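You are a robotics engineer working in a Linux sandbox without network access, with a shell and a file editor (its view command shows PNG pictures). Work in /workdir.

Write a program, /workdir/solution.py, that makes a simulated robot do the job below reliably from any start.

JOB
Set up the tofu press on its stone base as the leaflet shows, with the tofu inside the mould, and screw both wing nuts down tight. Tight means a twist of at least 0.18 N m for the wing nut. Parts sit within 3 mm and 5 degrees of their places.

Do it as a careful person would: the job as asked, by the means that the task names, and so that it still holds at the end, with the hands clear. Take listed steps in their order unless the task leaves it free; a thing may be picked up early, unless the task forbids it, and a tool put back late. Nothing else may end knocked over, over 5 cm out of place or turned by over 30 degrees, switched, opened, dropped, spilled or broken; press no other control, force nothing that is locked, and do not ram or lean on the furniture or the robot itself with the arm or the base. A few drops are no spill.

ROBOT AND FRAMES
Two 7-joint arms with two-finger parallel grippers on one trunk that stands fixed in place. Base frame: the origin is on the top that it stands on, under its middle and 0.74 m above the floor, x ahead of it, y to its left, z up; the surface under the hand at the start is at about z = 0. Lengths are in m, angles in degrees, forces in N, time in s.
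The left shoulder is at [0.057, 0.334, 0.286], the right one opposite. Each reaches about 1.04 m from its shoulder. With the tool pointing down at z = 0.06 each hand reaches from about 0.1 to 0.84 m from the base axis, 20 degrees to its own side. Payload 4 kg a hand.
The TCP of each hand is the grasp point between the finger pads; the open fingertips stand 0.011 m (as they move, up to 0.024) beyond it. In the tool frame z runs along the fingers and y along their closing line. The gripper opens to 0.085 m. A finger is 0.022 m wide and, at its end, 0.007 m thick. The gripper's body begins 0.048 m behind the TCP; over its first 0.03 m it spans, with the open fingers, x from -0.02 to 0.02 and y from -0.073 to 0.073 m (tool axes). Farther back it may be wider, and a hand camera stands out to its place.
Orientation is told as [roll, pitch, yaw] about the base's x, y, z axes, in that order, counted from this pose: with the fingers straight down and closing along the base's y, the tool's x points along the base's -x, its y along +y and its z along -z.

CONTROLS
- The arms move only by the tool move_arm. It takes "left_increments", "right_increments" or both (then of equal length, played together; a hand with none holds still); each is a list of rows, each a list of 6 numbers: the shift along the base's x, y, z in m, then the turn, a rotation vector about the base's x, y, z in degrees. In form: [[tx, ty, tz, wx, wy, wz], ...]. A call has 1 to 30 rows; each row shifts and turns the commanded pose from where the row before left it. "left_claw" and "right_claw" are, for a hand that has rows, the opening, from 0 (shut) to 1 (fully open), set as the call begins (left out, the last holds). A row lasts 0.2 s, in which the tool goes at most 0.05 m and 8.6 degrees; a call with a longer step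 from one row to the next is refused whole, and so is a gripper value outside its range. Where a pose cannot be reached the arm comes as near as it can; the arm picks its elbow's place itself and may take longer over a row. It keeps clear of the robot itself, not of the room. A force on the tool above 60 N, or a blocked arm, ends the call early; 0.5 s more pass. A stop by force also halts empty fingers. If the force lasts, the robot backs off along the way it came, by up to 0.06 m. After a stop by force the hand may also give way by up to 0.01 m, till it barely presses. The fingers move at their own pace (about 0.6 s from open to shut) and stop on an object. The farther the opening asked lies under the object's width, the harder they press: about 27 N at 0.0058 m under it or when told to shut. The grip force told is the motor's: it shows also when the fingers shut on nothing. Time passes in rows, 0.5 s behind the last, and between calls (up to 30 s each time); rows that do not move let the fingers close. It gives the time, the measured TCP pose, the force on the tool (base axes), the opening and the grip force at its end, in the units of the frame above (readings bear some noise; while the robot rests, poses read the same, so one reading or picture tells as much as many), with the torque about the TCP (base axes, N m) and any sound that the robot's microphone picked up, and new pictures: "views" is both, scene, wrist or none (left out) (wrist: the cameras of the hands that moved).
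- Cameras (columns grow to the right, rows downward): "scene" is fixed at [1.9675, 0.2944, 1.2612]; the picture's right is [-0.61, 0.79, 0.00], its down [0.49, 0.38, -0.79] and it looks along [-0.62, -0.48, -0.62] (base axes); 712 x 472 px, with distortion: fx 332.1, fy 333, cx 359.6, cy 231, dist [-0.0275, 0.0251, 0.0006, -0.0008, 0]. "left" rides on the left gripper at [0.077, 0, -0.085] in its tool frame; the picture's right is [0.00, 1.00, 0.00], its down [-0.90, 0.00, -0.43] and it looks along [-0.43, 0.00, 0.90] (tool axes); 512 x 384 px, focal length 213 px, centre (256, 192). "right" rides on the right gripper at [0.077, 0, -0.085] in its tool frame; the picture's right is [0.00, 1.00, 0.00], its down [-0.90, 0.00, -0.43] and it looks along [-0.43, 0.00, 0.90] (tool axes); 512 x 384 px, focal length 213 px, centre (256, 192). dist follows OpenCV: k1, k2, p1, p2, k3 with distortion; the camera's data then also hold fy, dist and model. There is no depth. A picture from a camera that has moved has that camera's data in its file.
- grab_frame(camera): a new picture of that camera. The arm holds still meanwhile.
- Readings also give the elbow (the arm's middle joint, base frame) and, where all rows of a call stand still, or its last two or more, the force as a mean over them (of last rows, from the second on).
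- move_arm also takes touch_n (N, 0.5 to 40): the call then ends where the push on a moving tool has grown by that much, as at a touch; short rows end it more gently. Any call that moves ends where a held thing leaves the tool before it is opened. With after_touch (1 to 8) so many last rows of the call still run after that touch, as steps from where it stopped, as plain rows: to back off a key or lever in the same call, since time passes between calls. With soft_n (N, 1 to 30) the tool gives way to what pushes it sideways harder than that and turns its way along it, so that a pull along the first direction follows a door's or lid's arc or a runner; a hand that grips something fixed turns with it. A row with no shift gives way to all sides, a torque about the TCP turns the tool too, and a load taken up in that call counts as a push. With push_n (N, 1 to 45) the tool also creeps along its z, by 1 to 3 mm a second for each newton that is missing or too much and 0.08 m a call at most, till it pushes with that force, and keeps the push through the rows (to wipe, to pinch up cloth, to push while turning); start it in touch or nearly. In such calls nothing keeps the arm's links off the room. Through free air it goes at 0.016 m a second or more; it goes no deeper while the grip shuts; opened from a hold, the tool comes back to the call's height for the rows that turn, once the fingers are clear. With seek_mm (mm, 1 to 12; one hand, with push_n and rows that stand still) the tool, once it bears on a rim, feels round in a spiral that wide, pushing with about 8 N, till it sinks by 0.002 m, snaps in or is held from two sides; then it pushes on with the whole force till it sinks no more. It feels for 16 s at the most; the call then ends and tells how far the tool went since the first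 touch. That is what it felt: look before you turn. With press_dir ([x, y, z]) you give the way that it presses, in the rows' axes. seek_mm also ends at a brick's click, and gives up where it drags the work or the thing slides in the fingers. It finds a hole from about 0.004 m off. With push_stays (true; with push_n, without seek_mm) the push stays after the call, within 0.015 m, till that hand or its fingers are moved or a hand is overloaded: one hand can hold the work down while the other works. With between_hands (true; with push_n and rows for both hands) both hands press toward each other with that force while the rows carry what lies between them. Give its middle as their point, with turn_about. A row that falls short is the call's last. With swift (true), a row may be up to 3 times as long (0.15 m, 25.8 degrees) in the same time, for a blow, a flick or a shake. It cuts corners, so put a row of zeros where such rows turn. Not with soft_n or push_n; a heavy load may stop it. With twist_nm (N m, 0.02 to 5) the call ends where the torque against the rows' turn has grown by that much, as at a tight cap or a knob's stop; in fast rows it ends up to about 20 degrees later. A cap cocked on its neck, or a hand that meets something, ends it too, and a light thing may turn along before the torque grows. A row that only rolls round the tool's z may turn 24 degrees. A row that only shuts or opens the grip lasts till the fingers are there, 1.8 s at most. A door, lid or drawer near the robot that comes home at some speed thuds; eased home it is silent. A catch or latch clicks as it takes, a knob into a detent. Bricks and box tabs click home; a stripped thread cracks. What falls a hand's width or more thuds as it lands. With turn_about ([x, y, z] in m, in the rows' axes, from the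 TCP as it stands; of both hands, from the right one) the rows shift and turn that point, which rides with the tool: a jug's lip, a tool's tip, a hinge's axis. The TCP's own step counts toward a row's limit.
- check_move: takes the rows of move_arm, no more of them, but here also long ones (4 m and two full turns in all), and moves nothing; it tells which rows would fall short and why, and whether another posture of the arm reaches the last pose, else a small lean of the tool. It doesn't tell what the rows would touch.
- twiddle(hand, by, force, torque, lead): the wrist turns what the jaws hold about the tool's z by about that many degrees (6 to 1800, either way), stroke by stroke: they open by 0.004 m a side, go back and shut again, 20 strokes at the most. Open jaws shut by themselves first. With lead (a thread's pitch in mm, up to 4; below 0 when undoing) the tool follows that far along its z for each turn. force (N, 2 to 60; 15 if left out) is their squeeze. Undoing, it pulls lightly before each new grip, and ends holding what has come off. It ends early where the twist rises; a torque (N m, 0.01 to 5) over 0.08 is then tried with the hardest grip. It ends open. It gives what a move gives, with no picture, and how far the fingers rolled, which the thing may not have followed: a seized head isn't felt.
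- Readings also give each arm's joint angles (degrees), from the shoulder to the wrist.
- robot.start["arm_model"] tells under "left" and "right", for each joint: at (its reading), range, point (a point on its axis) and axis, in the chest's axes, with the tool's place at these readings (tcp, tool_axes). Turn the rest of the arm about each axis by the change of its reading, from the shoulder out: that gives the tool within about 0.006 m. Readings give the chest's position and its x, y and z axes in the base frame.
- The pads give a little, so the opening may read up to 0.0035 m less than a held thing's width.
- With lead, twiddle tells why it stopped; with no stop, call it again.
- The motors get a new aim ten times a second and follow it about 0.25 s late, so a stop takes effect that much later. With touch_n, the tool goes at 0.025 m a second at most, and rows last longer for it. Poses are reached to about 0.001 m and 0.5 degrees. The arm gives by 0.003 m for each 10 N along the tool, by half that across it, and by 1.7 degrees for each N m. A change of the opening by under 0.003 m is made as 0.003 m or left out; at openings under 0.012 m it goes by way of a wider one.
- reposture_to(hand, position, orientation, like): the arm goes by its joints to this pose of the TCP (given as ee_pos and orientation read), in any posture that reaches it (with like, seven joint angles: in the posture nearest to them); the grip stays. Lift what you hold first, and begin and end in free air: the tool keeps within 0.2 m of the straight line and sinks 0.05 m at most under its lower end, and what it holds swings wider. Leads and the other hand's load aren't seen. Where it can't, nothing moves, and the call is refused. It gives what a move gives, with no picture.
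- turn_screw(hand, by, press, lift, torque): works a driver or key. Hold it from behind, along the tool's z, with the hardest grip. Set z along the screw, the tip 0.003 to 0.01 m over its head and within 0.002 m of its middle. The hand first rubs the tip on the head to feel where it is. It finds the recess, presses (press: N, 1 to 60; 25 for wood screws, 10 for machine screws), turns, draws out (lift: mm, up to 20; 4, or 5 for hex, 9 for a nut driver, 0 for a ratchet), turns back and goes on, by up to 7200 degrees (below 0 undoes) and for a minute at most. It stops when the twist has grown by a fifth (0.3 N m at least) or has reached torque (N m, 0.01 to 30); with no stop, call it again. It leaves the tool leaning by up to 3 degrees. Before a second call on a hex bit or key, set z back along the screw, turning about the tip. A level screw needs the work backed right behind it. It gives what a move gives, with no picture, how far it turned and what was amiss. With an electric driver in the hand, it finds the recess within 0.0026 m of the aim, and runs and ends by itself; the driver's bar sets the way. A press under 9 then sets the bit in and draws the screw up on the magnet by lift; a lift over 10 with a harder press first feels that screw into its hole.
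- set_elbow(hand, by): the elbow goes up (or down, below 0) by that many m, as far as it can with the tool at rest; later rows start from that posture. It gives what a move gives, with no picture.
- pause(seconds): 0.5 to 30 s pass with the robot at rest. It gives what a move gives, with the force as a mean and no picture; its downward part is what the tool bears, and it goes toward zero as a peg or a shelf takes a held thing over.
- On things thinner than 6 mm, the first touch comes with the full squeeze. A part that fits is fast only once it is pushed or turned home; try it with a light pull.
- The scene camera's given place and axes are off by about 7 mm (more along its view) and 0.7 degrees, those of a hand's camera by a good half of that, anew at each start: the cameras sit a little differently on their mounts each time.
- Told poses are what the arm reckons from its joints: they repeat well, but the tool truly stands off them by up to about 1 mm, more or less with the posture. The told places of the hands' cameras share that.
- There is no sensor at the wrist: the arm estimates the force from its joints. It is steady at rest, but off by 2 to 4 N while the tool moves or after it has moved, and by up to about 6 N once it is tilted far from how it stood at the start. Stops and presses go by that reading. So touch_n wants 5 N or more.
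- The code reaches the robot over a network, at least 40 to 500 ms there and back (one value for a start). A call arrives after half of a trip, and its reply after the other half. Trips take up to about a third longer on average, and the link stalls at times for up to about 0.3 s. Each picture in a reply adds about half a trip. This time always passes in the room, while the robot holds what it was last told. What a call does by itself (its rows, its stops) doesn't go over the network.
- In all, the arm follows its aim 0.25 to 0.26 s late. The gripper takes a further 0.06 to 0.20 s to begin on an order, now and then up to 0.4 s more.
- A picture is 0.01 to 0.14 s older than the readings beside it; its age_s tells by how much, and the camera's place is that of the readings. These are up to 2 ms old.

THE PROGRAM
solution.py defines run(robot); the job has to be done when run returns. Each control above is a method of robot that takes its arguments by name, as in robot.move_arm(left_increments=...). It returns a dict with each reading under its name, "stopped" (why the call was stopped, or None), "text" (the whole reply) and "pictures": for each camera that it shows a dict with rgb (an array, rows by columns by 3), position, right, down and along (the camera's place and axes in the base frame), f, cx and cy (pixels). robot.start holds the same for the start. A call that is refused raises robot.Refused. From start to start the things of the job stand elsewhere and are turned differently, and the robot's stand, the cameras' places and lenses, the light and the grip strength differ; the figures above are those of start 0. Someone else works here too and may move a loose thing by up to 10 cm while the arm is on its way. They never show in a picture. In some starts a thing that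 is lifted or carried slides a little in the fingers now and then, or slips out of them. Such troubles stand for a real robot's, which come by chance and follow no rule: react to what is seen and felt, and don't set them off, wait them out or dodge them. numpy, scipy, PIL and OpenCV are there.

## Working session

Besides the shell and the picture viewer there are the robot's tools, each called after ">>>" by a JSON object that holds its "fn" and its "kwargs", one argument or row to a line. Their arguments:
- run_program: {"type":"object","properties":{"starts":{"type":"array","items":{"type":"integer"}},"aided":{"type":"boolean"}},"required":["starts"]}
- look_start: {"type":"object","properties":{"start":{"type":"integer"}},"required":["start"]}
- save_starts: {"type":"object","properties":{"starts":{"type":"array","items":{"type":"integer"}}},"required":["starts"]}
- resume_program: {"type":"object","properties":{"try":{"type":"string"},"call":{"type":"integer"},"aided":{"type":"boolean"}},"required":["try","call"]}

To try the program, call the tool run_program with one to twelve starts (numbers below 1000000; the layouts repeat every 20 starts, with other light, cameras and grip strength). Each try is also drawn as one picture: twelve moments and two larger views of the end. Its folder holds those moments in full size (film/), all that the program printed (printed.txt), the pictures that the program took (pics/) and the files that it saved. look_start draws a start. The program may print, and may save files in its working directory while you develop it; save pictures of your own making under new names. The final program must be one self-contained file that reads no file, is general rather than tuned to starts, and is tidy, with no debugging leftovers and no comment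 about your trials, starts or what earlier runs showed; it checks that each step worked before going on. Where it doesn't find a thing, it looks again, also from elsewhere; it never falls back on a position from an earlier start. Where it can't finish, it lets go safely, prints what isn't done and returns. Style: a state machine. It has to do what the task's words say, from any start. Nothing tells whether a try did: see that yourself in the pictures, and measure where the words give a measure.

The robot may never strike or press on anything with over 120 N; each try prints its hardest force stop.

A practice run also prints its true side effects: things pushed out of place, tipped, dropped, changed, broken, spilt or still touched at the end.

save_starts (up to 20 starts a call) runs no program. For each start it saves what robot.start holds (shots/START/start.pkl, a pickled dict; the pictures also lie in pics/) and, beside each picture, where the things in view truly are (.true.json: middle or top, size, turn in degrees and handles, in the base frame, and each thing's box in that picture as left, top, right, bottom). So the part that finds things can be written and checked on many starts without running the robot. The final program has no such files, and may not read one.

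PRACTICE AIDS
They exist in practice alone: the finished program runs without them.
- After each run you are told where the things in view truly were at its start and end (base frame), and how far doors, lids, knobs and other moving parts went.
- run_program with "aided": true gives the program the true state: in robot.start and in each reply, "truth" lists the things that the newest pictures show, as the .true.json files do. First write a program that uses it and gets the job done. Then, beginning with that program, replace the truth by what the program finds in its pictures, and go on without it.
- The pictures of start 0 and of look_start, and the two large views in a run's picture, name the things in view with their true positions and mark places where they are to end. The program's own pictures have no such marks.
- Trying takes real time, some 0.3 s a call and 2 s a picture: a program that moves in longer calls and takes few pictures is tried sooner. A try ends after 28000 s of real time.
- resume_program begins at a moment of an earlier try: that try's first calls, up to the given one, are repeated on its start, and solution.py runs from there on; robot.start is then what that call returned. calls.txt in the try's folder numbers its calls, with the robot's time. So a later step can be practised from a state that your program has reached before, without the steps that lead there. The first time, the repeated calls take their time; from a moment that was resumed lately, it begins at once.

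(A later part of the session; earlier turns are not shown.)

```bash
cd /workdir; cat src/i_job.py
```

```text
# ---------------------------------------------------------------- the job, as a state machine

class Job:
    """Each state is a method that does one thing, checks it, and returns the next state."""

    PATIENCE, STROKES = 8, 18
    SIDES = {"right": ["drain board", "tofu", "pressing board", "block", "wing nut"],
             "left": ["crossbar", "long board", "long board", "short board", "short board", "wing nut"]}

    def __init__(self, robot):
        self.robot = robot
        self.bench = Bench()
        self.arms = right, left = [Pilot(robot, name, self.bench) for name in ("right", "left")]
        right.partner, left.partner = left, right
        self.arm = left
        self.uncalibrated = list(self.arms)
        self.todo = list(ORDER)
        self.part = None
        self.moves = []
        self.side_error = self.placed = self.trouble = self.missed_at = None
        self.troubles = self.surveys = self.searches = self.attempts = self.shifts = self.strokes = 0

    def run(self):
        state = self.next_part
        while state:
            try:
                note(state.__name__, self.todo[:1])
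                state = state()
            except (Trouble, ValueError, self.robot.Refused) as trouble:
                print(f"{self.todo[0]}: {trouble}")
                if isinstance(trouble, ValueError): note("Error", __import__("traceback").format_exc()[-900:])  #DBG
                self.troubles += 1
                self.trouble = trouble
                state = self.recover if self.troubles <= self.PATIENCE + 3 else self.finish

    @property
    def move(self):
        return self.moves[0]

    @property
    def goal(self):
        return self.bench.base.pose @ self.move.goal

    def use(self, arm):
        arm.partner.park()
        self.arm = arm

    def overview(self):
        """Pictures of the table on the side of the arm, from other places each time."""
        arm, views = self.arm, []
        nudge = np.array([(0, 0), (0, 0), (0.05, -0.06), (-0.02, 0.06), (0.04, 0.03)][self.surveys % 5])
        self.surveys += 1
        for spot, yaw in (((0.52, 0.28), 35), ((0.44, 0.20), 90), ((0.44, 0.28), 140)):
            x, y = spot + nudge
            arm.travel(viewing_pose(np.array([x, y * arm.side, 0]), yaw * arm.side, 18, 0.44), FULL_OPENING)
            views.append(arm.look())
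        return views

    # ------------------------------------------------------------ states: finding things

    def get_bearings(self):
        """Finds the base and the things on one side, and learns how that side's camera sits on its hand."""
        bench, arm = self.bench, self.uncalibrated[0]
        self.use(arm)
        views = self.overview()
        finds = [find for view in views
                 for find in Bench().detect([view], "base", rest_poses("base", (0.52, 0), 0), 0.2, 2)]
        share, base = max(finds, key=lambda find: find[0], default=(0, None))
        note("base", share)
        if share < 0.5:
            raise Trouble("the stone base was not found")
        bench.press = [base]
        self.calibrate()
        self.uncalibrated.pop(0)
        for kind, poses, reach in (("leaflet", [flat_pose(0.2, 0, 0, yaw) for yaw in range(70, 111, 2)], 0.16),
                                   ("tray", rest_poses("tray", (0.48, 0.29 * arm.side), 0), 0.2)):
            if kind == "tray" or all(thing.kind != kind for thing in bench.furnishings):
                finds = bench.detect(views, kind, poses, reach, 6)
                note(kind, [round(f[0], 2) for f in finds], finds[0][1].centre * 1000 if finds else "")
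                bench.furnishings += [thing for share, thing in finds[:1] if share > 0.45]
        self.take_stock(views)
        for thing in bench.things:
            bench.make_room(thing)
        bench.stands = [Thing(stand, levelled(part.pose, TRAY_FLOOR * MM) @ pose(x * MM * X))
                        for part in bench.loose for stand, x in STANDS.get(part.kind, [])]
        return self.next_part

    def calibrate(self):
        """Looks at the base from all round, and finds the camera mount with which the pictures agree."""
        arm, base = self.arm, self.bench.base
        angles = (-100, 25), (-35, 15), (35, 40), (100, 5), (60, 15), (50, -30)
        views = arm.look_at(base.pose[:3, 3] + 0.05 * Z, 0.30, angles)
        for view in views:
            poses = [levelled(base.pose, 0) @ flat_pose(0, 0, 0, swing) for swing in (-2, 0, 2)]
            view.error[:3] = base.pose[:3, 3] - search([view], base.shape, poses, 0.03)[0][:3, 3]
        body = Body([base], (30, 30, 0.7), (0.05, 0.05, 10), expected=levelled(base.pose, 0))
        fit(views, [body], [], reaches=(7, 6, 5, 4, 3, 3), view_play=(6, 0.5))
        fit(views, [body], [], reaches=(3, 3, 2, 2, 2, 2), calibrate=arm)
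        note("cal", [round(support([view], base, []), 2) for view in views], twist_between(CAMERA, arm.mount) * 1000)
        if len(views) < 3 or min(support([view], base, []) for view in views) < 0.5:
            arm.mount = CAMERA
            raise Trouble(f"the pictures of the {arm.name} camera do not agree")
        arm.outline_margin = 1.5 * MM
        arm.grey = np.median(np.vstack([view.sample(view.project(apply(base.pose, base.shape.core[:16]))[0])
                                        for view in views]), axis=0)

    def take_stock(self, views, wanted=()):
        """Finds the loose parts that are still to be fitted on this arm's side."""
        bench, side = self.bench, self.arm.side
        bench.loose = [part for part in bench.loose if part.pose[1, 3] * side < 0]
        for kind in self.SIDES[self.arm.name] + list(wanted):
            if sum(part.kind == kind for part in bench.loose) < self.todo.count(kind):
                poses = rest_poses(kind, (0.46, 0.27 * side), (13 if kind == "crossbar" else 3) * MM)
                finds = bench.detect(views, kind, poses, 0.27)
                note(kind, [round(f[0], 2) for f in finds], finds[0][1].centre * 1000 if finds else "")
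                bench.loose += [part for share, part in finds[:1] if share > 0.42]

    def next_part(self):
        if not self.todo or self.troubles > self.PATIENCE:
            return self.finish
        if self.uncalibrated:
            return self.get_bearings
        if self.placed is not None:
            return self.inspect
        known = [part for part in self.bench.loose if part.kind == self.todo[0]]
        if not known:
            return self.look_around
        self.part = max(known, key=lambda part: (part is self.part, part.pose[1, 3] * self.arm.side > 0))
        self.use(self.arms[int(self.part.pose[1, 3] > 0)])
        return self.examine

    def look_around(self):
        """Searches both sides of the table for the next part."""
        kind = self.todo[0]
        for arm in sorted(self.arms, key=lambda arm: (kind not in self.SIDES[arm.name], arm is not self.arm)):
            self.use(arm)
            views = self.overview()
            self.take_stock(views, [kind])
            if any(part.kind == kind for part in self.bench.loose):
                return self.next_part
            if self.bench.find_stray(views, kind, (0.47, 0.22 * arm.side), 0.28):
                return self.next_part
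        raise Trouble("it is nowhere to be seen")

    def look_nearby(self):
        """Searches around the spot where the part went missing. Every other time it leaves that to a wider search."""
        self.bench.loose.remove(self.part)
        if not self.searches:
            self.missed_at = self.part.centre * (1, 1, 0)
        self.searches += 1
        if self.searches % 2:
            self.use(self.arms[int(self.missed_at[1] > 0)])
            angles = np.array([(65, 22), (0, 36), (-65, 22)]) + (12 * (self.searches - 1), 0)
            views = self.arm.look_at(self.missed_at + 0.02 * Z, 0.32, angles)
            self.part = self.bench.find_stray(views, self.part.kind, self.missed_at, 0.14)
            for view in views:
                record(view, self.bench.things)
        return self.next_part

    def examine(self):
        """Takes a close look at the part from two sides, and from a third if it had to be searched for."""
        part, bench = self.part, self.bench
        bench.make_room(part)
        angles = [(50, 22)] + [(0, 38)] * bool(self.searches) + [(-50, 22)]
        views = self.arm.look_at(part.centre, 0.14 + 0.6 * part.shape.radius, angles)
        poses = [pose(part.pose[:3, 3], turn(Z, swing) @ part.pose[:3, :3]) for swing in (0, -3, 3, -7, 7)]
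        lowest = apply(part.pose, part.shape.corners)[:, 2].min()
        if part.kind == "wing nut":
            poses += rest_poses(part.kind, part.centre, lowest if lowest > 0.018 else bench.ground(part.centre))
        before, spread, fits = part.pose, 8 if part.kind == "wing nut" else 2, []
        nearby = search(views, part.shape, poses, 0.035, 2, bench.others(part))
        poses = [shifted(place, twist_between(before, nearby[0])[:3] * (1, 1, 0)) for place in poses]
        nearby += search(views, part.shape, poses, 0.035, 1, bench.others(part))
        level = resting(part.kind, on_its_face(nearby[-1]), apply(nearby[-1], part.shape.centre), max(lowest, 0))
        for part.pose, bonus in [(level, 0.03), *((place, 0) for place in [before, *nearby])]:
            fit(views, [Body([part], (5, 5, 4), (spread, spread, 5))], bench.things, reaches=(5, 4, 4, 3, 2, 2))
            fits.append((evidence(views, part, bench.things) + bonus, part.pose))
        share, part.pose = max(fits, key=lambda option: option[0])
        note("examine", share, part.centre * 1000, part.pose[2, :3], TRUTH(views[-1], part))
        for view in views:
            record(view, bench.things)
        if share > SEEN and colour_match(views, part, bench.things) > 0.45:
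            return self.return_to_nut if self.is_on_stud(views) else self.plan
        part.pose = before
        raise Lost("it is not where it was seen")

    # ------------------------------------------------------------ states: fitting a part

    def plan(self):
        """Chooses how to take the part to its seat: with one hand, or else from one hand to the other."""
        near, far = self.arm, self.arm.partner
        planners = [near.fit_alone, far.fit_alone, near.fit_with_partner, far.fit_with_partner]
        for planner in planners + [near.move_aside] * (self.shifts < 4):
            moves = planner(self.part)
            if moves:
                note("plan", [(m.arm.name, m.purpose, m.grip.cost, round(m.arm.slack(m.goal @ m.grip.hand)), np.int32(m.goal[:3, 3] * 1000).tolist()) for m in moves])
                self.moves = [move._replace(goal=inverse(self.bench.base.pose) @ move.goal) for move in moves]
                self.use(self.move.arm)
                return self.pick
        if self.part.failed_grips and self.part.kind != "wing nut":
            self.part.failed_grips = []
            return self.plan
        return self.nudge

    def nudge(self):
        """Pushes a part that lies too near to something into the open."""
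        self.shifts += 1
        if self.shifts > 8:
            raise Trouble("no grip is free")
        arm = self.arm
        start, end = arm.shove(self.part)
        arm.travel(shifted(start, 0.04 * Z), 0)
        if not arm.feel(start):
            arm.feel(end, touch=7)
            self.part.pose = shifted(self.part.pose, twist_between(start, arm.pose)[:3] * (0.7, 0.7, 0))
            arm.go(shifted(arm.pose, -4 * MM * unit(end[:3, 3] - start[:3, 3])))
        arm.go(shifted(arm.pose, 0.05 * Z), stride=0.015)
        self.part.failed_grips = []
        return self.examine

    def close_in(self, arm, grip, outward):
        """From 0.06 m off in the direction outward, looks at the part once more, goes to it and grips it."""
        part, giver = self.part, arm.partner
        scene = self.bench.things + [giver.body]
        part.failed_grips.append(grip)
        arm.travel(shifted(part.pose @ grip.hand, 0.06 * outward), grip.opening)
        view = arm.look()
        if giver.load:
            find_in_hand([view], part, giver.pose, scene)
        else:
            fit([view], [Body([part], (2, 2, 0.5), (0.3, 0.3, 2))], scene, view_play=RIGID)
        share = evidence([view], part, scene)
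        record(view, scene)
        if share < SEEN - (0.22 if giver.load else 0.05):
            part.failed_grips = []
            raise Trouble("it is no longer where it was seen")
        goal = part.pose @ grip.hand
        arm.go(shifted(goal, 0.035 * outward), stride=0.015)
        for distance in (4 * MM, 0):
            if arm.feel(shifted(goal, distance * outward)) and gap(arm.pose, goal)[0] > 2.5 * MM:
                raise Trouble("the fingers met something")
        if part.kind == "tofu":
            arm.cradle(grip.width)
        else:
            arm.set_opening(0)
        note("pick", share, twist_between(goal, arm.pose)[:3] * 1000, arm.opening, arm.squeeze, arm.force, TRUTH(view, part))
        if arm.opening < 2 and not giver.load:
            raise Lost("the fingers closed on nothing")
        if not self.is_gripping(arm, grip):
            raise Trouble("the fingers did not close on it")
        view = arm.look()
        astray = twist_between(np.eye(4), inverse(view.hand) @ goal) * (1, 0, 1, 0, 1, 0)
        arm.hold = twisted(np.eye(4), astray) @ inverse(grip.hand)
        part.pose = view.hand @ arm.hold
        record(view, scene)
        if not giver.load and lies_elsewhere(view, part, scene):
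            raise Trouble("it was moved as the fingers came")
        arm.load, part.failed_grips = part, []
        self.attempts = self.searches = 0

    def pick(self):
        outward = way_out(self.part.pose @ self.move.grip.hand)
        self.close_in(self.arm, self.move.grip, outward)
        self.arm.go(shifted(self.arm.pose, 0.02 * outward), stride=0.006)
        return self.carry

    def is_gripping(self, arm, grip):
        if self.part.kind == "tofu":
            return arm.opening < grip.width and (arm.squeeze > 0.8 or arm.mean_squeeze() > 0.35)
        return abs(arm.opening - grip.width) < 4.5

    def follow_load(self):
        """Checks that the part is still in the fingers, and notes where the hand has brought it."""
        self.part.pose = self.arm.pose @ self.arm.hold
        if not self.is_gripping(self.arm, self.move.grip):
            raise Trouble("it slipped out of the fingers")

    def hand_for(self, height):
        """The hand's pose that brings the part so many mm above its goal."""
        return shifted(self.goal, height * MM * Z) @ inverse(self.arm.hold)

    def carry(self):
        height = {FIT: FITS[self.part.kind].gates[0] + 24, PUT_DOWN: 60, PASS_ON: 0}[self.move.purpose]
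        self.follow_load()
        self.arm.travel(self.hand_for(height))
        self.follow_load()
        if self.move.purpose == FIT:
            self.arm.partner.watch_over(self.arm.pose, self.hand_for(0), skip=2 * self.troubles)
            self.side_error = None
        return {FIT: self.lower, PUT_DOWN: self.put_down, PASS_ON: self.take_over}[self.move.purpose]

    def take_over(self):
        """The other hand grips the part that is held out to it, and the first lets go."""
        giver, (taker, grip, _, _) = self.arm, self.moves[1]
        self.close_in(taker, grip, -(self.part.pose @ grip.hand)[:3, 2])
        giver.set_opening(self.moves.pop(0).grip.opening)
        giver.load, self.arm = None, taker
        giver.draw_back(0.07)
        giver.park()
        return self.carry

    def watch(self):
        """Measures, from above and from the side, how the part sits in the hand and where the press is."""
        part, bench, arm = self.part, self.bench, self.arm
        views = top, side = arm.look(), arm.partner.look()
        self.follow_load()
        if part.kind == "tofu":
            part.shape = model_tofu(round(arm.opening))
        scene = bench.things + [arm.body]
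        if self.side_error is None:
            bench.nudge_press(top, scene)
            align(side, bench.press, scene)
            fit(views, [bench.press_body()], scene, (4, 3, 3, 2), (RIGID, LOOSE))
        else:
            side.error = self.side_error
        if not bench.shows_press(views, scene):
            record(side, scene)
            record(top, scene)
            raise Displaced("the press is no longer where it was seen")
        slid = find_in_hand(views, part, top.hand, scene)
        fit(views, [Body([part], 1, (1.5, 2, 2), axes=top.hand[:3, :3]), bench.press_body()], scene, (3, 2, 2),
            (RIGID, LOOSE))
        self.side_error = side.error
        change = twist_between(arm.hold, inverse(top.hand) @ part.pose)
        arm.hold = twisted(arm.hold, change * (1 if slid else 0.6))
        part.pose = top.hand @ arm.hold
        error = twist_between(self.move.goal, inverse(bench.base.pose) @ part.pose)  #DBG
        note("  watch", np.array([support([view], thing, scene) for thing in (part, bench.base) for view in views]), "chg", np.r_[change[:3] * 1000, np.degrees(change[3:])].round(1), "err", np.r_[error[:3] * 1000, np.degrees(error[3:])].round(1), "F", round(arm.force[2]), TRUTH(top, part))
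        for view in views:
            record(view, scene)
        if max(evidence([view], part, scene) for view in views) < SEEN - 0.12:
            raise Trouble("it is not seen between the fingers")
        return misfit(part, self.goal)

    def lower(self):
        """Steers the part down by sight, in small steps wherever it is about to enter a close fit."""
        arm, (gates, play), stop = self.arm, FITS[self.part.kind], self.move.grip.stop
        aside, height = self.watch()
        hovers, unloaded = 0, arm.force[2]
        while height > stop + 0.5:
            gate = max([gate for gate in gates if gate < height + 0.5], default=-9)
            lined_up = aside < play * (0.55 + 0.05 * hovers)
            if height - gate > 10:
                goal = self.hand_for(max(gate + 7, stop - 1.5))
            elif height - gate > 3.2 or (height > gate and not lined_up):
                goal = self.hand_for(max(height - 2.7, gate + 1.5))
                goal = twisted(goal, twist_between(goal, arm.pose) * (0.35, 0.35, 0, 0.35, 0.35, 0.35))
                hovers += height - gate < 3.2
            else:
                goal = shifted(arm.pose, min(gate - 2.5 - height, -2.5) * MM * Z)
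            touch = 5 + min(2 * self.attempts, 6) * (height < gates[-1] - 3)
            touched = arm.feel(goal, touch)
            aside, height = self.watch()
            borne = arm.force[2] - unloaded
            if height < stop + 2 and (touched or borne > 4):
                break
            if touched or borne > touch + 1:
                note("BLOCKED", height)
                return self.try_again
        return self.start_thread if self.part.kind == "wing nut" else self.release

    def try_again(self):
        """By turns, lifts the part a little to line it up anew, and lets the hand feel round for the way in."""
        self.attempts += 1
        if self.attempts > 6:
            raise Trouble("it does not go home")
        if self.attempts % 2 or self.part.kind == "tofu":
            self.arm.go(shifted(self.arm.pose, 8 * MM * Z), stride=0.004)
        else:
            self.arm.play([[0.0] * 6] * 3, push_n=6, seek_mm=2.5, press_dir=[0, 0, -1])
            note("SEEK", self.arm.force)
        return self.lower

    def put_down(self):
        self.shifts += 1
        self.arm.feel(self.hand_for(-2), touch=5)
        self.part.pose = self.goal
        return self.release

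    def start_thread(self):
        """Turns the nut onto its thread as far as the wrist goes, and lets go of it."""
        arm, nut = self.arm, self.part
        arm.partner.park()
        arm.turn_about_z(-STROKE_END - arm.wrist_strain(arm.pose), TIGHT + 0.1, about=nut.pose[:3, 3] - arm.pose[:3, 3])
        nut.pose = flat_pose(*self.goal[:3, 3], heading((arm.pose @ arm.hold)[:3, 0]))
        arm.set_opening(NUT_SPAN + 12)
        arm.load = None
        self.strokes = 0
        view = arm.look()
        fit([view], [Body([nut], (0.7, 0.7, 2), (1, 1, 8))], self.bench.things, view_play=RIGID)
        note("on stud", support([view], nut, self.bench.things), (nut.pose[:3, 3] - self.goal[:3, 3]) * 1000, TRUTH(view, nut))
        record(view, self.bench.things)
        if evidence([view], nut, self.bench.things) < SEEN - 0.12:
            raise Trouble("it does not stay on the stud")
        nut.pose = flat_pose(*self.goal[:3, 3], heading(nut.pose[:3, 0]))
        return self.screw

    def is_on_stud(self, views):
        """Whether the part is a nut that sits on a stud, and has not been turned there in vain."""
        if self.part.kind != "wing nut" or self.part.pose[2, 2] < 0.96 or self.part.pose[2, 3] < SHOULDER * MM:
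            return False
        self.bench.check_press(views)
        x, y, z = apply(inverse(self.bench.base.pose), self.part.pose[:3, 3]) / MM
        return np.hypot(abs(x) - STUD_X, y) < 8 and z - BAR_TOP < (10 if self.strokes <= self.STROKES else 5)

    def return_to_nut(self):
        above = shifted(levelled(self.part.pose, BAR_TOP * MM), 0.065 * Z)
        self.arm.travel(pose(above[:3, 3], hand_rotation(self.arm.easy_yaw(above))), NUT_SPAN + 12)
        self.moves = [Move(self.arm, grips("wing nut")[0], None, FIT)]
        self.strokes = 0
        return self.screw

    def screw(self):
        """Half a turn: the half-open fingers come in behind the wings and push them round like a fork."""
        arm, nut = self.arm, self.part
        self.strokes += 1
        if self.strokes > self.STROKES:
            raise Trouble("it does not get tight")
        place = pose((*nut.pose[:2, 3], (BAR_TOP + 6 + finger_reach(FORK)) * MM))
        easy = arm.easy_yaw(place)
        meeting = wrap(heading(nut.pose[:3, 0]) + 90 + FORK_ANGLE - easy - 25, 180) + 25
        arm.go(place @ pose(rotation=hand_rotation(easy + meeting + 25)), swing=8)
        arm.set_opening(FORK)
        if abs(arm.opening - FORK) > 4:
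            raise Trouble("the fingers do not get in between its wings")
        tight = self.push_round()
        yaw = split_yaw(arm.pose[:3, :3])[0]
        nut.pose = flat_pose(*nut.pose[:2, 3], BAR_TOP * MM, yaw - FORK_ANGLE - 90)
        note("stroke", self.strokes, yaw - FORK_ANGLE - 90, arm.force, arm.moment[2], arm.opening)
        arm.go(place @ pose(rotation=hand_rotation(yaw + 25)))
        arm.set_opening(NUT_SPAN + 12)
        if not tight:
            return self.screw
        self.moves = [self.move._replace(goal=inverse(self.bench.base.pose) @ nut.pose)]
        return self.release

    def push_round(self):
        """Turns to the stroke's end, in small steps while the nut resists. Returns whether it read as tight twice."""
        arm, slow_steps, proofs, unpried = self.arm, 0, 0, self.arm.opening
        for _ in range(120):
            rest = STROKE_END + arm.wrist_strain(arm.pose)
            if proofs == 2 or rest < 3:
                break
            if slow_steps:
                arm.play([[0, 0, 0, 0, 0, -2.0], [0.0] * 6, [0.0] * 6])
                note("twists", arm.moment[2], arm.squeeze, arm.opening, arm.force)
                proofs += arm.moment[2] >= TIGHT and arm.squeeze >= PRYING
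                slow_steps -= 1
            elif arm.turn_about_z(-min(rest, 87), TIGHT + 0.05):
                slow_steps = 12
            if arm.squeeze > PRYING / 4 or arm.opening > unpried + 0.7:
                note("pried", arm.squeeze, arm.opening - unpried) if not slow_steps else None
                slow_steps = max(slow_steps, 12 if arm.squeeze > PRYING / 2 else 4)
            if np.hypot(*arm.force[:2]) > 8:
                raise Trouble("the fingers push it aside")
        return proofs == 2

    def release(self):
        arm = self.arm
        arm.set_opening(min(self.move.grip.opening, self.move.grip.width + 7))
        arm.load = None
        self.part.shape = model(self.part.kind)
        if self.move.purpose == FIT:
            self.placed = inverse(self.bench.base.pose) @ self.part.pose
        arm.go(shifted(arm.pose, 0.055 * Z), stride=0.01)
        return self.next_part

    def inspect(self):
        """Checks from two sides that the part sits where it should."""
        part, bench, seat = self.part, self.bench, self.move.goal
        self.use(self.arm)
        part.pose = bench.base.pose @ self.placed
        views = self.arm.look_at(part.centre, 0.15 + 0.6 * part.shape.radius, ((-45, 22), (45, 22)))
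        bench.check_press(views, [part])
        error = twist_between(seat, inverse(bench.base.pose) @ part.pose)  #DBG
        note("INSPECT", part.kind, support(views, part, bench.things), error[:3] * 1000, np.degrees(error[3:]), TRUTH(views[-1], part))
        aside, height = misfit(part, bench.base.pose @ seat)
        for view in views:
            record(view, bench.things)
        self.placed = None
        if evidence(views, part, bench.things) < SEEN - 0.1 or aside > 2.5 or not -4.5 < height < 2.5:
            raise Trouble("it does not sit in its place")
        seen = inverse(bench.base.pose) @ part.pose
        part.pose = bench.base.pose @ levelled(seen, seat[2, 3])
        fit(views, [Body([part], (2, 2, 0.1), (0.05, 0.05, 2)), bench.press_body()], bench.things, reaches=(2, 2, 2))
        bench.loose.remove(part)
        bench.press.append(part)
        self.todo.pop(0)
        self.part, self.moves = None, []
        self.troubles = self.searches = self.shifts = 0
        return self.next_part

    # ------------------------------------------------------------ states: trouble, and the end

    def recover(self):
        """Frees the empty hands, and chooses how to go on."""
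        lost = isinstance(self.trouble, Lost)
        for arm in (self.arm.partner, self.arm):
            used = [move.grip for move in self.moves if move.arm is arm]
            if arm.load:
                self.part.pose = arm.pose @ arm.hold
                if not self.is_gripping(arm, used[0]):
                    arm.load, lost = None, True
                    self.part.shape = model(self.part.kind)
            if not arm.load and arm.opening < FULL_OPENING - 2:
                arm.set_opening(max([arm.opening] + [grip.opening for grip in used]))
                with suppress(Trouble):
                    arm.draw_back()
        if isinstance(self.trouble, Displaced):
            return self.find_press
        if self.arm.load:
            return self.start_over
        if self.placed is not None:
            self.arm = self.arm.partner
        return self.look_nearby if lost and self.troubles <= self.PATIENCE else self.next_part

    def start_over(self):
        """With the part still in the hand: brings it to its goal once more, or else puts it down."""
        arm = self.arm
        arm.partner.park()
        with suppress(Trouble):
            arm.go(shifted(arm.pose, 0.02 * Z), stride=0.005)
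        self.attempts += 4
        self.follow_load()
        if self.attempts > 7 or self.troubles > self.PATIENCE:
            arm.rise()
            arm.hold = inverse(self.move.grip.hand)
            self.follow_load()
            place = arm.spare_place(self.part, self.move.grip)
            if place is not None:
                self.moves = [self.move._replace(goal=inverse(self.bench.base.pose) @ place, purpose=PUT_DOWN)]
        return self.carry

    def find_press(self):
        """Looks for the press with a free hand, while the other keeps out of the way."""
        holder, seeker = self.arm, self.arm.partner
        seeker.park()
        holder.travel(holder.parking)
        views = seeker.look_at(self.bench.base.centre, 0.33, ((50, 20), (-50, 20)))
        if not self.bench.follow_press(views):
            raise Displaced("the press was not found")
        seeker.park()
        return self.carry if holder.load else self.next_part

    def finish(self):
        """Lets go of what a hand may still hold, takes both hands out of the way, and reports."""
        for arm in (self.arm, self.arm.partner):
            for step in [arm.let_go] * bool(arm.load) + [arm.park]:
                with suppress(Trouble, ValueError, self.robot.Refused):
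                    step()
        print(f"Not done: {', '.join(self.todo)}." if self.todo else "The press is set up and both nuts are tight.")


def run(robot):
    Job(robot).run()
```

```bash
cd /workdir; cat src/h_pilot.py src/f_bench.py
```

```text
# ---------------------------------------------------------------- choosing grips and ways

FIT, PUT_DOWN, PASS_ON = "fit", "put down", "pass on"
Move = namedtuple("Move", "arm grip goal purpose")
OVER_ALL_PARTS, OVER_ALL_THINGS = 0.085, 0.36
# The fingers point down at least this much when they take a part up or set it down.
STEEP = -0.65


def hands_apart(give, take):
    """Whether one hand can come to its grip on a part, and the other leave its own, without their touching."""
    def hand(grip, back):
        return Thing("hand", pose(Z) @ grip.hand @ pose(-back * Z), hand_model(grip.opening))

    pairs = ((hand(take, a), hand(give, b)) for a, b in ((0, 0), (0.02, 0), (0, 0.02)))
    return all(clearance(taker.shape, taker.pose, [giver]) > 3 * MM for taker, giver in pairs)


class Pilot(Arm):
    """An arm that knows the table. It finds grips and ways such that its joints are at ease and nothing is hit."""

    def __init__(self, robot, name, bench):
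        super().__init__(robot, name)
        self.bench = bench
        self.partner = None
        self.load = self.hold = None
        self.parking = pose((0.40, 0.46 * self.side, 0.30), hand_rotation(90 * self.side))

    @property
    def body(self):
        return Thing("hand", self.pose, hand_model(round(self.opening)))

    def is_clear(self, place, opening, margin):
        """Whether the hand at a pose, and its load, stay margin mm off all else."""
        movers = [(hand_model(round(opening)), place)] + ([(self.load.shape, place @ self.hold)] if self.load else [])
        return all(self.bench.is_free(*mover, margin, self.load, [self.partner.body]) for mover in movers)

    def ways(self, goal, opening):
        """Waypoints to a clear height, across and on to goal: straight or by an easy spot, high up or else lower."""
        low, high = sorted([self.pose[2, 3], goal[2, 3]])
        if np.linalg.norm(goal[:2, 3] - self.pose[:2, 3]) > 0.03:
            below = apply(self.pose @ self.hold, self.load.shape.corners)[:, 2].min() if self.load else np.inf
            low, high = np.maximum([low, high], OVER_ALL_PARTS + max(self.pose[2, 3] - below, 0.025))
        spot = pose((0.54, 0.3 * self.side, 0), self.pose[:3, :3])
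        yaw = self.easy_yaw(spot) + (self.wrist_strain(self.pose) + self.wrist_strain(goal)) / 2
        detours = [], [spot], [pose(spot[:3, 3], hand_rotation(yaw))]
        for heights, detour in product((np.arange(high, 0.5, 0.02), np.arange(low, high - 0.02, 0.01)), detours):
            for height in heights:
                level = [shifted(place, Z * (height - place[2, 3])) for place in (self.pose, *detour, goal)]
                if all(self.is_clear(place, opening, 15) for place in self.route(level[1:], 0.025, 15, level[0])):
                    yield [*level, goal]
                    break

    def try_travel(self, goal, opening):
        """Goes to goal if there is a way that the arm can take. Returns whether there was."""
        for waypoints in self.ways(goal, opening or self.opening):
            if self.can_reach(waypoints):
                self.go(*waypoints, opening=opening, stride=0.02 if self.load else 0.035)
                return True
        return False

    def travel(self, goal, opening=None):
        remedies = [self.untangle, self.rise]
        while not self.try_travel(goal, opening):
            if not remedies:
                raise Trouble(f"the {self.name} arm finds no way to its goal")
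            remedies.pop()()

    def rise(self):
        """Goes up above all things as far as it can, and turns the fingers down on the way."""
        note("RISE", self.name, self.joints)
        top = pose((*self.pose[:2, 3], OVER_ALL_THINGS), hand_rotation(split_yaw(self.pose[:3, :3])[0]))
        clear = shifted(self.pose, min(OVER_ALL_THINGS - self.pose[2, 3], 0.08) * Z)
        self.play(rows_through(self.route([clear, top], 0.025)))

    def untangle(self):
        """Goes by the joints to the posture that has the most room to move."""
        note("UNTANGLE", self.name, self.joints)
        self.rise()
        for _ in range(4 if self.pose[2, 3] > OVER_ALL_THINGS - 0.1 else 0):
            with suppress(self.robot.Refused):
                return self.change_posture(shifted(self.parking, 0.08 * Z), [-20 * self.side, 9, 0, 90, 0, 80, 110])

    def let_go(self):
        """Sets its load down on whatever is below."""
        height = apply(self.pose @ self.hold, self.load.shape.corners)[:, 2].min()
        self.feel(shifted(self.pose, -height * Z), touch=5)
        self.set_opening(self.opening + 9)
        self.load = None
        self.draw_back()

    def draw_back(self, distance=0.055):
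        self.go(self.pose @ pose(-distance * Z), stride=0.01)

    def park(self):
        if np.linalg.norm(self.pose[:2, 3] - self.parking[:2, 3]) > 0.01:
            self.travel(self.parking, FULL_OPENING)
        if self.is_tangled:
            self.untangle()

    def watch_over(self, high, low, skip):
        """Goes to the best side view, after skip others, of the load that the partner lowers from high to low."""
        part, worker = self.partner.load, self.partner.body.shape
        hands = [Thing("hand", place, worker) for place in (high, twisted(high, twist_between(high, low) / 2), low)]
        points = apply(hands[1].pose @ self.partner.hold, part.shape.points[::1 + len(part.shape.points) // 100])
        target, options = points.mean(0), []
        for yaw, slant, roll, distance in product(range(0, 360, 20), (48, 62), (0, 90, -90), (0.2, 0.25, 0.3, 0.36)):
            place = viewing_pose(target, yaw, slant, distance, roll, 12)
            wrists = [apply(hand, -self.HAND * Z)[1] for hand in (place, high)]
            if (wrists[0] - wrists[1]) * self.side > 0.17 and self.strain(place, 100) < 5:
                eye = apply(place, CAMERA[:3, 3])
                hidden = np.any([blocked(cover.shape.solids, *(apply(inverse(cover.pose), p) for p in (eye, points)), 0)
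                                 for cover in [hands[1]] + self.bench.press], axis=0)
                options.append(((1 - hidden.mean()) * (abs(unit(eye - target) @ high[:3, 1]) + 0.2) / distance, place))
        free = (place for _, place in sorted(options, key=lambda option: -option[0])
                if all(self.bench.is_free(hand_model(FULL_OPENING), shifted(place, rise * Z), 24, part, hands)
                       for rise in (0, 0.05, 0.1, 0.15)))
        skipped = list(islice(free, skip))
        for place in chain(free, skipped):
            if self.try_travel(place, FULL_OPENING):
                note("spot", np.int32(place[:3, 3] * 1000), place[:3, 2])
                break

    def look_at(self, target, distance, angles):
        """Pictures of a target, each from about a (turn from the easiest yaw, slant) that the hand can take."""
        views = []
        for swing, slant in angles:
            yaw = self.easy_yaw(pose(target)) - self.side * swing
            options = (viewing_pose(target, yaw + dy, slant + ds, distance + dd)
                       for dd in (0, 0.04, 0.08) for dy in (0, 25, -25, 50, -50) for ds in (0, 12, 24, -12))
            for place in options:
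                is_possible = self.slack(place) > 10 and self.is_clear(place, FULL_OPENING, 17)
                if is_possible and self.try_travel(place, FULL_OPENING):
                    views.append(self.look())
                    break
        if not views:
            raise Trouble(f"the {self.name} hand finds no place to look from")
        return views

    def strain(self, hand, lift=0):
        """A cost for the joints of lowering the hand to a pose by lift mm; infinite if they cannot."""
        slack = min(self.slack(shifted(hand, rise * MM * Z)) for rise in (0, lift))
        return 100 / slack if slack > 4 else np.inf

    def has_room(self, part, grip, place, lift, stop):
        hand = place @ grip.hand
        return all(self.bench.is_free(hand_model(grip.opening), shifted(hand, rise * MM * way_out(hand)), 0.8, part)
                   for rise in np.linspace(stop, lift, 4))

    def ways_to_lift(self, part, place, choice):
        """(cost, grip) for a choice of grips that can lift the part from a pose; on the far side, over all else."""
        lift = 45 if place[1, 3] * self.side > -0.1 else 200
        for grip in part.untried(choice):
            hand = place @ grip.hand
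            cost = self.strain(hand, lift) + grip.cost / 2 if hand[2, 2] < STEEP else np.inf
            if cost < np.inf and self.has_room(part, grip, place, 45, 0):
                yield cost, grip

    def ways_to_seat(self, part):
        """(cost, grip, the best goal for it) for the grips that can lower the part onto one of its seats."""
        goals, lift, found = self.fitting_goals(part.kind), FITS[part.kind].gates[0] + 30, []
        for grip in part.untried(grips(part.kind)):
            hands = [(goal @ grip.hand, goal) for goal in goals]
            costs = [(self.strain(hand, lift) + gap(part.pose, goal)[1] / 90 + 20 * max(hand[1, 2] * self.side, 0),
                      goal) for hand, goal in hands if hand[2, 2] < STEEP]
            for cost, goal in sorted(costs, key=lambda option: option[0])[:6]:
                if cost < np.inf and self.has_room(part, grip, goal, lift, grip.stop):
                    found.append((cost + grip.cost / 2, grip, goal))
                    break
        return found

    def pairs(self, part, taker):
        """Grips of this arm on the part as it lies, each with a grip and a goal of the taker's, best first."""
        both = product(self.ways_to_lift(part, part.pose, grips(part.kind)), taker.ways_to_seat(part))
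        return [(give, take, goal) for (_, give), (_, take, goal) in sorted(both, key=lambda p: p[0][0] + p[1][0])]

    def fitting_goals(self, kind):
        """The seats that this arm may aim at. Of two studs it leaves its partner the one in easier reach."""
        goals = [self.bench.base.pose @ seat for seat in seats(self.bench, kind)]
        if kind != "wing nut":
            return goals
        studs = np.array([goal[:3, 3] for goal in goals])
        reaches = np.maximum(np.linalg.norm(studs - self.shoulder, axis=1),
                             np.linalg.norm(studs[::-1] - self.partner.shoulder, axis=1))
        return [goal for goal, reach in zip(goals, reaches) if reach < reaches.min() + 0.01]

    def fit_alone(self, part):
        for give, take, goal in self.pairs(part, self):
            if give is take:
                return [Move(self, give, goal, FIT)]
        return None

    def fit_with_partner(self, part):
        """This arm lifts the part and holds it out to the other, which takes it by a side that suits its seat."""
        for give, take, goal in self.pairs(part, self.partner)[:400]:
            if abs(give.hand[:3, 2] @ take.hand[:3, 2]) < 0.6 and hands_apart(give, take):
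                meeting = self.meeting(part, give, take)
                if meeting is not None:
                    return [Move(self, give, meeting, PASS_ON), Move(self.partner, take, goal, FIT)]
        return None

    def move_aside(self, part):
        """Lifts a part by any grip that is free, to put it down where there is room for a better one."""
        lifts = self.ways_to_lift(part, part.pose, grips(part.kind) + spare_grips(part.kind))
        for _, grip in sorted(lifts, key=lambda option: option[0])[:4]:
            place = self.spare_place(part, grip)
            if place is not None:
                return [Move(self, grip, place, PUT_DOWN)]
        return None

    def meeting(self, part, give, take):
        """A low pose of the part beside the press at which both hands, leaning apart, have it at ease."""
        down, across = (unit(take.hand[:3, 2] + sign * give.hand[:3, 2]) for sign in (1, -1))
        own_axes = np.c_[across, np.cross(down, across), down]
        axes = np.c_[self.side * Y, self.side * X, -Z]
        options = []
        for swing, lean, pitch, x, y, z in product(range(-60, 61, 20), (-20, 0, 20), (0, 25), (0.44, 0.52, 0.6),
                                                   (0.1, 0.18, 0.26), (0.11, 0.17, 0.24)):
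            rotation = turn(Z, swing) @ turn(Y, pitch) @ turn(X, lean) @ axes @ own_axes.T
            place = pose((x, y * self.side, z) - rotation @ part.shape.centre, rotation)
            cost = self.strain(place @ give.hand, 30) + max(self.partner.strain(place @ take.hand @ pose(-back * Z), 30)
                                                           for back in (0, 0.06))
            options.append((cost + 25 * z - 12 * y, place))
        for cost, place in sorted(options, key=lambda option: option[0]):
            movers = [(hand_model(grip.opening), place @ grip.hand @ pose(-back * Z))
                      for grip in (give, take) for back in (0, 0.06)] + [(part.shape, place)]
            if cost < np.inf and all(self.bench.is_free(*mover, 25, part) for mover in movers):
                return place
        return None

    def spare_place(self, part, grip):
        """A pose with room round it, in both arms' reach if may be, to rest the part at or tip a nut off its wings."""
        rest = on_its_face(part.pose)
        if part.kind == "wing nut" and rest[2, 2] < -0.9:
            rest = rest @ turn(X, 28)
        room, options = self.bench.elbow_room(part), []
        for x, y, swing in product(np.arange(0.36, 0.66, 0.02), np.arange(0.08, 0.46, 0.02), range(-90, 91, 15)):
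            spot = x, y * self.side
            place = resting(part.kind, turn(Z, swing) @ rest, spot, self.bench.ground(spot))
            gap_all_round = min(room(apply(place, part.shape.points[::5])), 0.025)
            if gap_all_round > 0.006 and np.linalg.norm(part.centre[:2] - spot) > 0.03:
                far = max(np.linalg.norm(spot - self.partner.shoulder[:2]) - 0.62, 0)
                cost = self.strain(place @ grip.hand, 60) + 100 * far - 300 * gap_all_round + abs(swing) / 200
                options.append((cost, place))
        for cost, place in sorted(options, key=lambda option: option[0]):
            if (cost < np.inf and self.bench.is_free(part.shape, shifted(place, 3 * MM * Z), 2, part)
                    and self.has_room(part, grip, place, 45, grip.stop)):
                return place
        return None

    def shove(self, part):
        """Start and end for the shut fingers to push a part along the ground, to where it can best be gripped."""
        points, room, options = apply(part.pose, part.shape.points), self.bench.elbow_room(part), []
        yaw, fingers = self.easy_yaw(pose(part.centre)), hand_model(0)
        leans = [(0, 0), *product((14, 28, 40), range(0, 360, 45))]
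        for azimuth, length in product(range(0, 360, 15), (0.042, 0.02)):
            ahead, left, _ = turn(Z, azimuth).T
            path = np.outer(np.linspace(0.2, 1, 5) * length, ahead)
            if not self.bench.can_slide(part, path):
                continue
            cramped = max(0.32 - np.linalg.norm((part.centre + path[-1] - self.shoulder)[:2]), 0)
            is_freed = any(self.ways_to_lift(part, shifted(part.pose, path[-1]), grips(part.kind)))
            merit = sum(min(room(points + way), 0.04) for way in path[::2]) - 3 * cramped + 0.05 * is_freed
            behind = ((points - part.centre) @ ahead)[np.abs((points - part.centre) @ left) < 0.013].min()
            for height, (lean, toward) in product((4, 6.5, 10.5, 15), leans):
                tips = np.r_[part.centre[:2], points[:, 2].min() + height * MM]
                rotation = turn(turn(Z, toward) @ X, lean) @ hand_rotation(yaw + wrap(azimuth + 90 - yaw, 180))
                ends = [pose(tips + (behind + way) * ahead, rotation) @ pose(-finger_reach(0) * MM * Z)
                        for way in np.linspace(-0.018, length - 0.012, 3)]
                options.append((merit - (height + 3 * lean) * MM / 10, ends))
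        for _, ends in sorted(options, key=lambda option: -option[0]):
            if (all(self.strain(end, 40) < 8 and self.bench.is_free(fingers, end, 1.5, part) for end in ends)
                    and clearance(fingers, ends[0], [part]) > 1.5 * MM):
                return ends[::2]
        raise Trouble("no grip is free")


# ---------------------------------------------------------------- what is known of the table

Look = namedtuple("Look", "redness yellowness brightness")
ANY = (-9, 9)
GREY, WOOD = Look((-0.1, 0.12), (-0.15, 0.16), (0.5, 9)), Look((0.12, 0.6), (0.12, 0.7), ANY)
LOOKS = {"base": Look(ANY, ANY, ANY), "tofu": GREY, "leaflet": Look((-0.1, 0.2), (-0.15, 0.24), (0.7, 9)),
         "tray": Look(ANY, ANY, (0, 0.65))}

STANDS = {"long board": [("rack", 0)], "short board": [("rack", 0)], "crossbar": [("trestle", -70), ("trestle", 70)]}
LYING = turn(X, 90)
RESTS = {"wing nut": [LYING @ turn(Z, NUT_ROLL), LYING @ turn(Z, -NUT_ROLL), LYING, turn(X, NUT_PITCH), np.eye(3)]}
# By how much a part may have rolled over in a fall; the parts that are the same upside down.
ROLLS = {"drain board": (0, 30), "long board": (0, 45, 90, 135, 180), "short board": (0, 45, 90, 135, 180),
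         "pressing board": (0, 45, 90, 135, 180), "tofu": (0, 90), "block": (0, 90), "crossbar": (0, 90),
         "wing nut": (180,)}
# The evidence above which a close picture counts as showing a thing.
SEEN = 0.55
REVERSIBLE = ("tofu", "block", "crossbar")


def resting(kind, rotation, spot, ground):
    """The pose at which a thing, turned so, lies on the ground with its middle over the spot."""
    shape = model(kind)
    middle = rotation @ shape.centre
    return pose((spot[0] - middle[0], spot[1] - middle[1], ground - (shape.corners @ rotation[2]).min()), rotation)


def rest_poses(kind, spot, ground, rests=None):
    """Poses over a spot in all the ways that the thing can be turned about the upright."""
    step = np.clip(np.degrees(4 * MM / model(kind).radius), 2, 12)
    poses = []
    for rest in rests or RESTS.get(kind, [np.eye(3)]):
        upright = abs(rest[2, 2]) > 0.99
        yaws = [0] if upright and kind == "block" else np.arange(0, 180 if upright or kind in REVERSIBLE else 360, step)
        poses += [resting(kind, turn(Z, yaw) @ rest, spot, ground) for yaw in yaws]
    return poses


def levelled(place, height):
    return flat_pose(*place[:2, 3], height, heading(place[:3, 0]))


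def on_its_face(place):
    """The rotation nearest to that of a pose at which one of its axes is upright."""
    upward = np.abs(place[2, :3])
    axis = place[:3, :3] @ (np.sign(place[2, :3]) * (upward == upward.max()))
    return Rotation.align_vectors([Z], [axis])[0].as_matrix() @ place[:3, :3]


def colour_match(views, thing, scene):
    """The share of a thing's spots that have its colour; for all but nuts, 1 or 0 by its median colour."""
    colours = tint(views, thing, scene)
    if len(colours[0]) < 5:
        return 0.0
    if thing.kind == "wing nut":
        return np.mean(brassiness(*colours[:2]) > 0.15)
    ranges = LOOKS.get(thing.kind, WOOD)
    return float(all(low < np.median(values) < high for values, (low, high) in zip(colours, ranges)))


def evidence(views, thing, scene):
    """How well pictures bear a thing out. Shiny brass shows few of its edges, so its colour counts too."""
    return support(views, thing, scene) + (0.2 * colour_match(views, thing, scene) if thing.kind == "wing nut" else 0)


def clearance(shape, place, things):
    """About the least gap between a shape and the things or the table; below 0 where they overlap."""
    points = apply(place, np.vstack([shape.points, shape.corners]))
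    least = points[:, 2].min()
    for thing in things:
        near = points[np.linalg.norm(points - thing.centre, axis=1) < thing.shape.radius + 0.03]
        if len(near):
            theirs = apply(inverse(place) @ thing.pose, thing.shape.points[::1 + len(thing.shape.points) // 900])
            least = min(least, -thing.shape.depth(apply(inverse(thing.pose), near)).max(), -shape.depth(theirs).max())
    return least


class Bench:
    """What has been found: furnishings, loose parts, the press (its base and what sits on it), places to avoid."""

    def __init__(self):
        self.furnishings, self.loose, self.press = [], [], []
        self.surroundings = {side: Thing("surroundings", pose((0.4, 0.6 * side, 0))) for side in SIGNS}
        self.stands = []

    @property
    def things(self):
        return self.furnishings + self.loose + self.press

    @property
    def keep_out(self):
        return [*self.surroundings.values(), *self.stands]

    @property
    def base(self):
        return self.press[0]

    def others(self, thing):
        return [other for other in self.things if other is not thing]

    def seated(self, kind):
        """Poses of the parts of a kind that sit on the base, in its frame."""
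        return [inverse(self.base.pose) @ part.pose for part in self.press if part.kind == kind]

    def ground(self, spot):
        for tray in self.furnishings:
            if tray.kind == "tray" and tray.shape.depth(apply(inverse(tray.pose), [[*spot[:2], 2.5 * MM]]))[0] > 0:
                return TRAY_FLOOR * MM
        return 0.0

    def make_room(self, thing):
        """Takes the table to be clear as far to the side as a thing lies, with room for a hand."""
        side = 1 if thing.centre[1] > 0 else -1
        zone, edge = self.surroundings[side], abs(thing.centre[1]) + (0.16 if thing.kind == "tray" else 0.08)
        zone.pose = pose((0.4, max(abs(zone.pose[1, 3]), edge + 0.2) * side, 0))

    def is_free(self, shape, place, margin, ignoring, besides=()):
        things = [thing for thing in [*self.things, *self.keep_out, *besides] if thing is not ignoring]
        return clearance(shape, place, things) > margin * MM

    def can_slide(self, part, shifts):
        """Whether a part can take each of the shifts and come no nearer than it is to anything that it might push."""
        lowest = apply(part.pose, part.shape.corners)[:, 2].min()
        afloat = shifted(part.pose, max(self.ground(part.centre) + 3 * MM - lowest, MM) * Z)
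        margin = min(clearance(part.shape, afloat, self.others(part) + self.keep_out) / MM, 2) - 0.7
        return all(self.is_free(part.shape, shifted(afloat, shift), margin, part) for shift in shifts)

    def elbow_room(self, part):
        """A function that tells how far some points stay beside the nearest edge of anything but the part."""
        edges = np.vstack([apply(thing.pose, thing.shape.points) for thing in self.others(part) + self.keep_out])
        tree = cKDTree(edges[:, :2])
        return lambda points: tree.query(points[:, :2])[0].min()

    def detect(self, views, kind, poses, reach, count=4, tumbled=False):
        """Searches the views for a thing not yet known. Returns (support, thing) for the likely finds, best first."""
        searched = [view.brass() for view in views] if kind == "wing nut" else views
        things = [Thing(kind, place) for place in search(searched, model(kind), poses, reach, count, self.things)]
        if tumbled:
            things += [Thing(kind, settled(views, thing.shape, thing.pose, self.things)) for thing in things]
        return self.weigh(views, things, tumbled)

    def weigh(self, views, things, tumbled):
        """Fits roughly placed things to the views. Returns (support, thing) for those that may be so, best first."""
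        finds, tilt = [], 5 if tumbled else 0.5
        for thing in things:
            fit(views, [Body([thing], (5, 5, 3), (tilt, tilt, 5))], self.things, view_play=RIGID)
            if colour_match(views, thing, self.things) > 0.45 and not (tumbled and self.is_taken(thing)):
                finds.append((evidence(views, thing, self.things), thing))
        return sorted(finds, key=lambda find: -find[0])

    def is_taken(self, thing):
        """Whether much of a thing would lie inside other things or under the table."""
        core = apply(thing.pose, thing.shape.core)
        inside = [other.shape.depth(apply(inverse(other.pose), core)) > MM for other in self.others(thing)]
        return np.any(inside + [core[:, 2] < -MM], axis=0).mean() > 0.15

    def find_stray(self, views, kind, spot, reach):
        """Searches around a spot for a part that was moved or fell, however it lies and whatever it lies on."""
        rests = RESTS.get(kind, []) + [turn(X, roll) for roll in ROLLS[kind]]
        finds = self.weigh(views, [Thing(kind, self.base.pose @ seat) for seat in seats(self, kind)[:4]], True)
        for ground, enough in ((0.005, 0.17), (0.025, 0.09), (0.05, 0.05), (0.075, 0.05), (0.1, 0.05), (0.125, 0)):
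            for rest in rests:
                finds += self.detect(views, kind, rest_poses(kind, spot, ground, [rest]), reach, 2, tumbled=True)
                share, part = max(finds, key=lambda find: find[0], default=(0, None))
                note("   stray", ground, share, part and part.centre * 1000, part and part.pose[2, :3], part and TRUTH(views[-1], part))
            if share > SEEN + enough:
                break
        if share > SEEN - 0.05:
            if kind in REVERSIBLE and part.pose[2, 2] < 0:
                middle = pose(part.shape.centre)
                part.pose = part.pose @ middle @ pose(rotation=turn(X, 180)) @ inverse(middle)
            self.loose.append(part)
            return part
        return None

    def press_body(self, mm=2.0, degrees=0.5):
        return Body(self.press, (mm, mm, 0.7), (0.08, 0.08, degrees), expected=levelled(self.base.pose, 0))

    def nudge_press(self, view, scene, riders=()):
        """Shifts the press, and the riders with it, to where a view shows it within a few mm."""
        Body([*self.press, *riders], 1, 1).move(np.r_[likely_shifts(view, self.press, scene)[0], 0, 0, 0])

    def shows_press(self, views, scene):
        """Whether the views bear out the press at its place, by the three of its parts that they show best."""
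        return np.mean(sorted(support(views, thing, scene) for thing in self.press)[-3:]) > 0.54

    def check_press(self, views, riders=()):
        """Fits the press anew, and the parts that ride on it without being counted to it yet."""
        self.nudge_press(views[0], self.things, riders)
        fit(views, [*(Body([rider], 3, 3) for rider in riders), self.press_body()], self.things)
        if not self.shows_press(views, self.things):
            raise Displaced("the press is no longer where it was seen")

    def follow_press(self, views):
        """Finds the press anew near its last place. Returns whether the views bear it out."""
        poses = [levelled(self.base.pose, 0) @ flat_pose(0, 0, 0, swing) for swing in np.arange(-90, 90, 1.5)]
        before = self.base.pose
        self.press_body().move(twist_between(before, search(views, self.base.shape, poses, 0.13)[0]))
        fit(views, [self.press_body(5, 3)], self.things, reaches=(5, 4, 3, 3, 2, 2))
        if self.shows_press(views, self.things):
            return True
        self.press_body().move(twist_between(self.base.pose, before))
        return False
```

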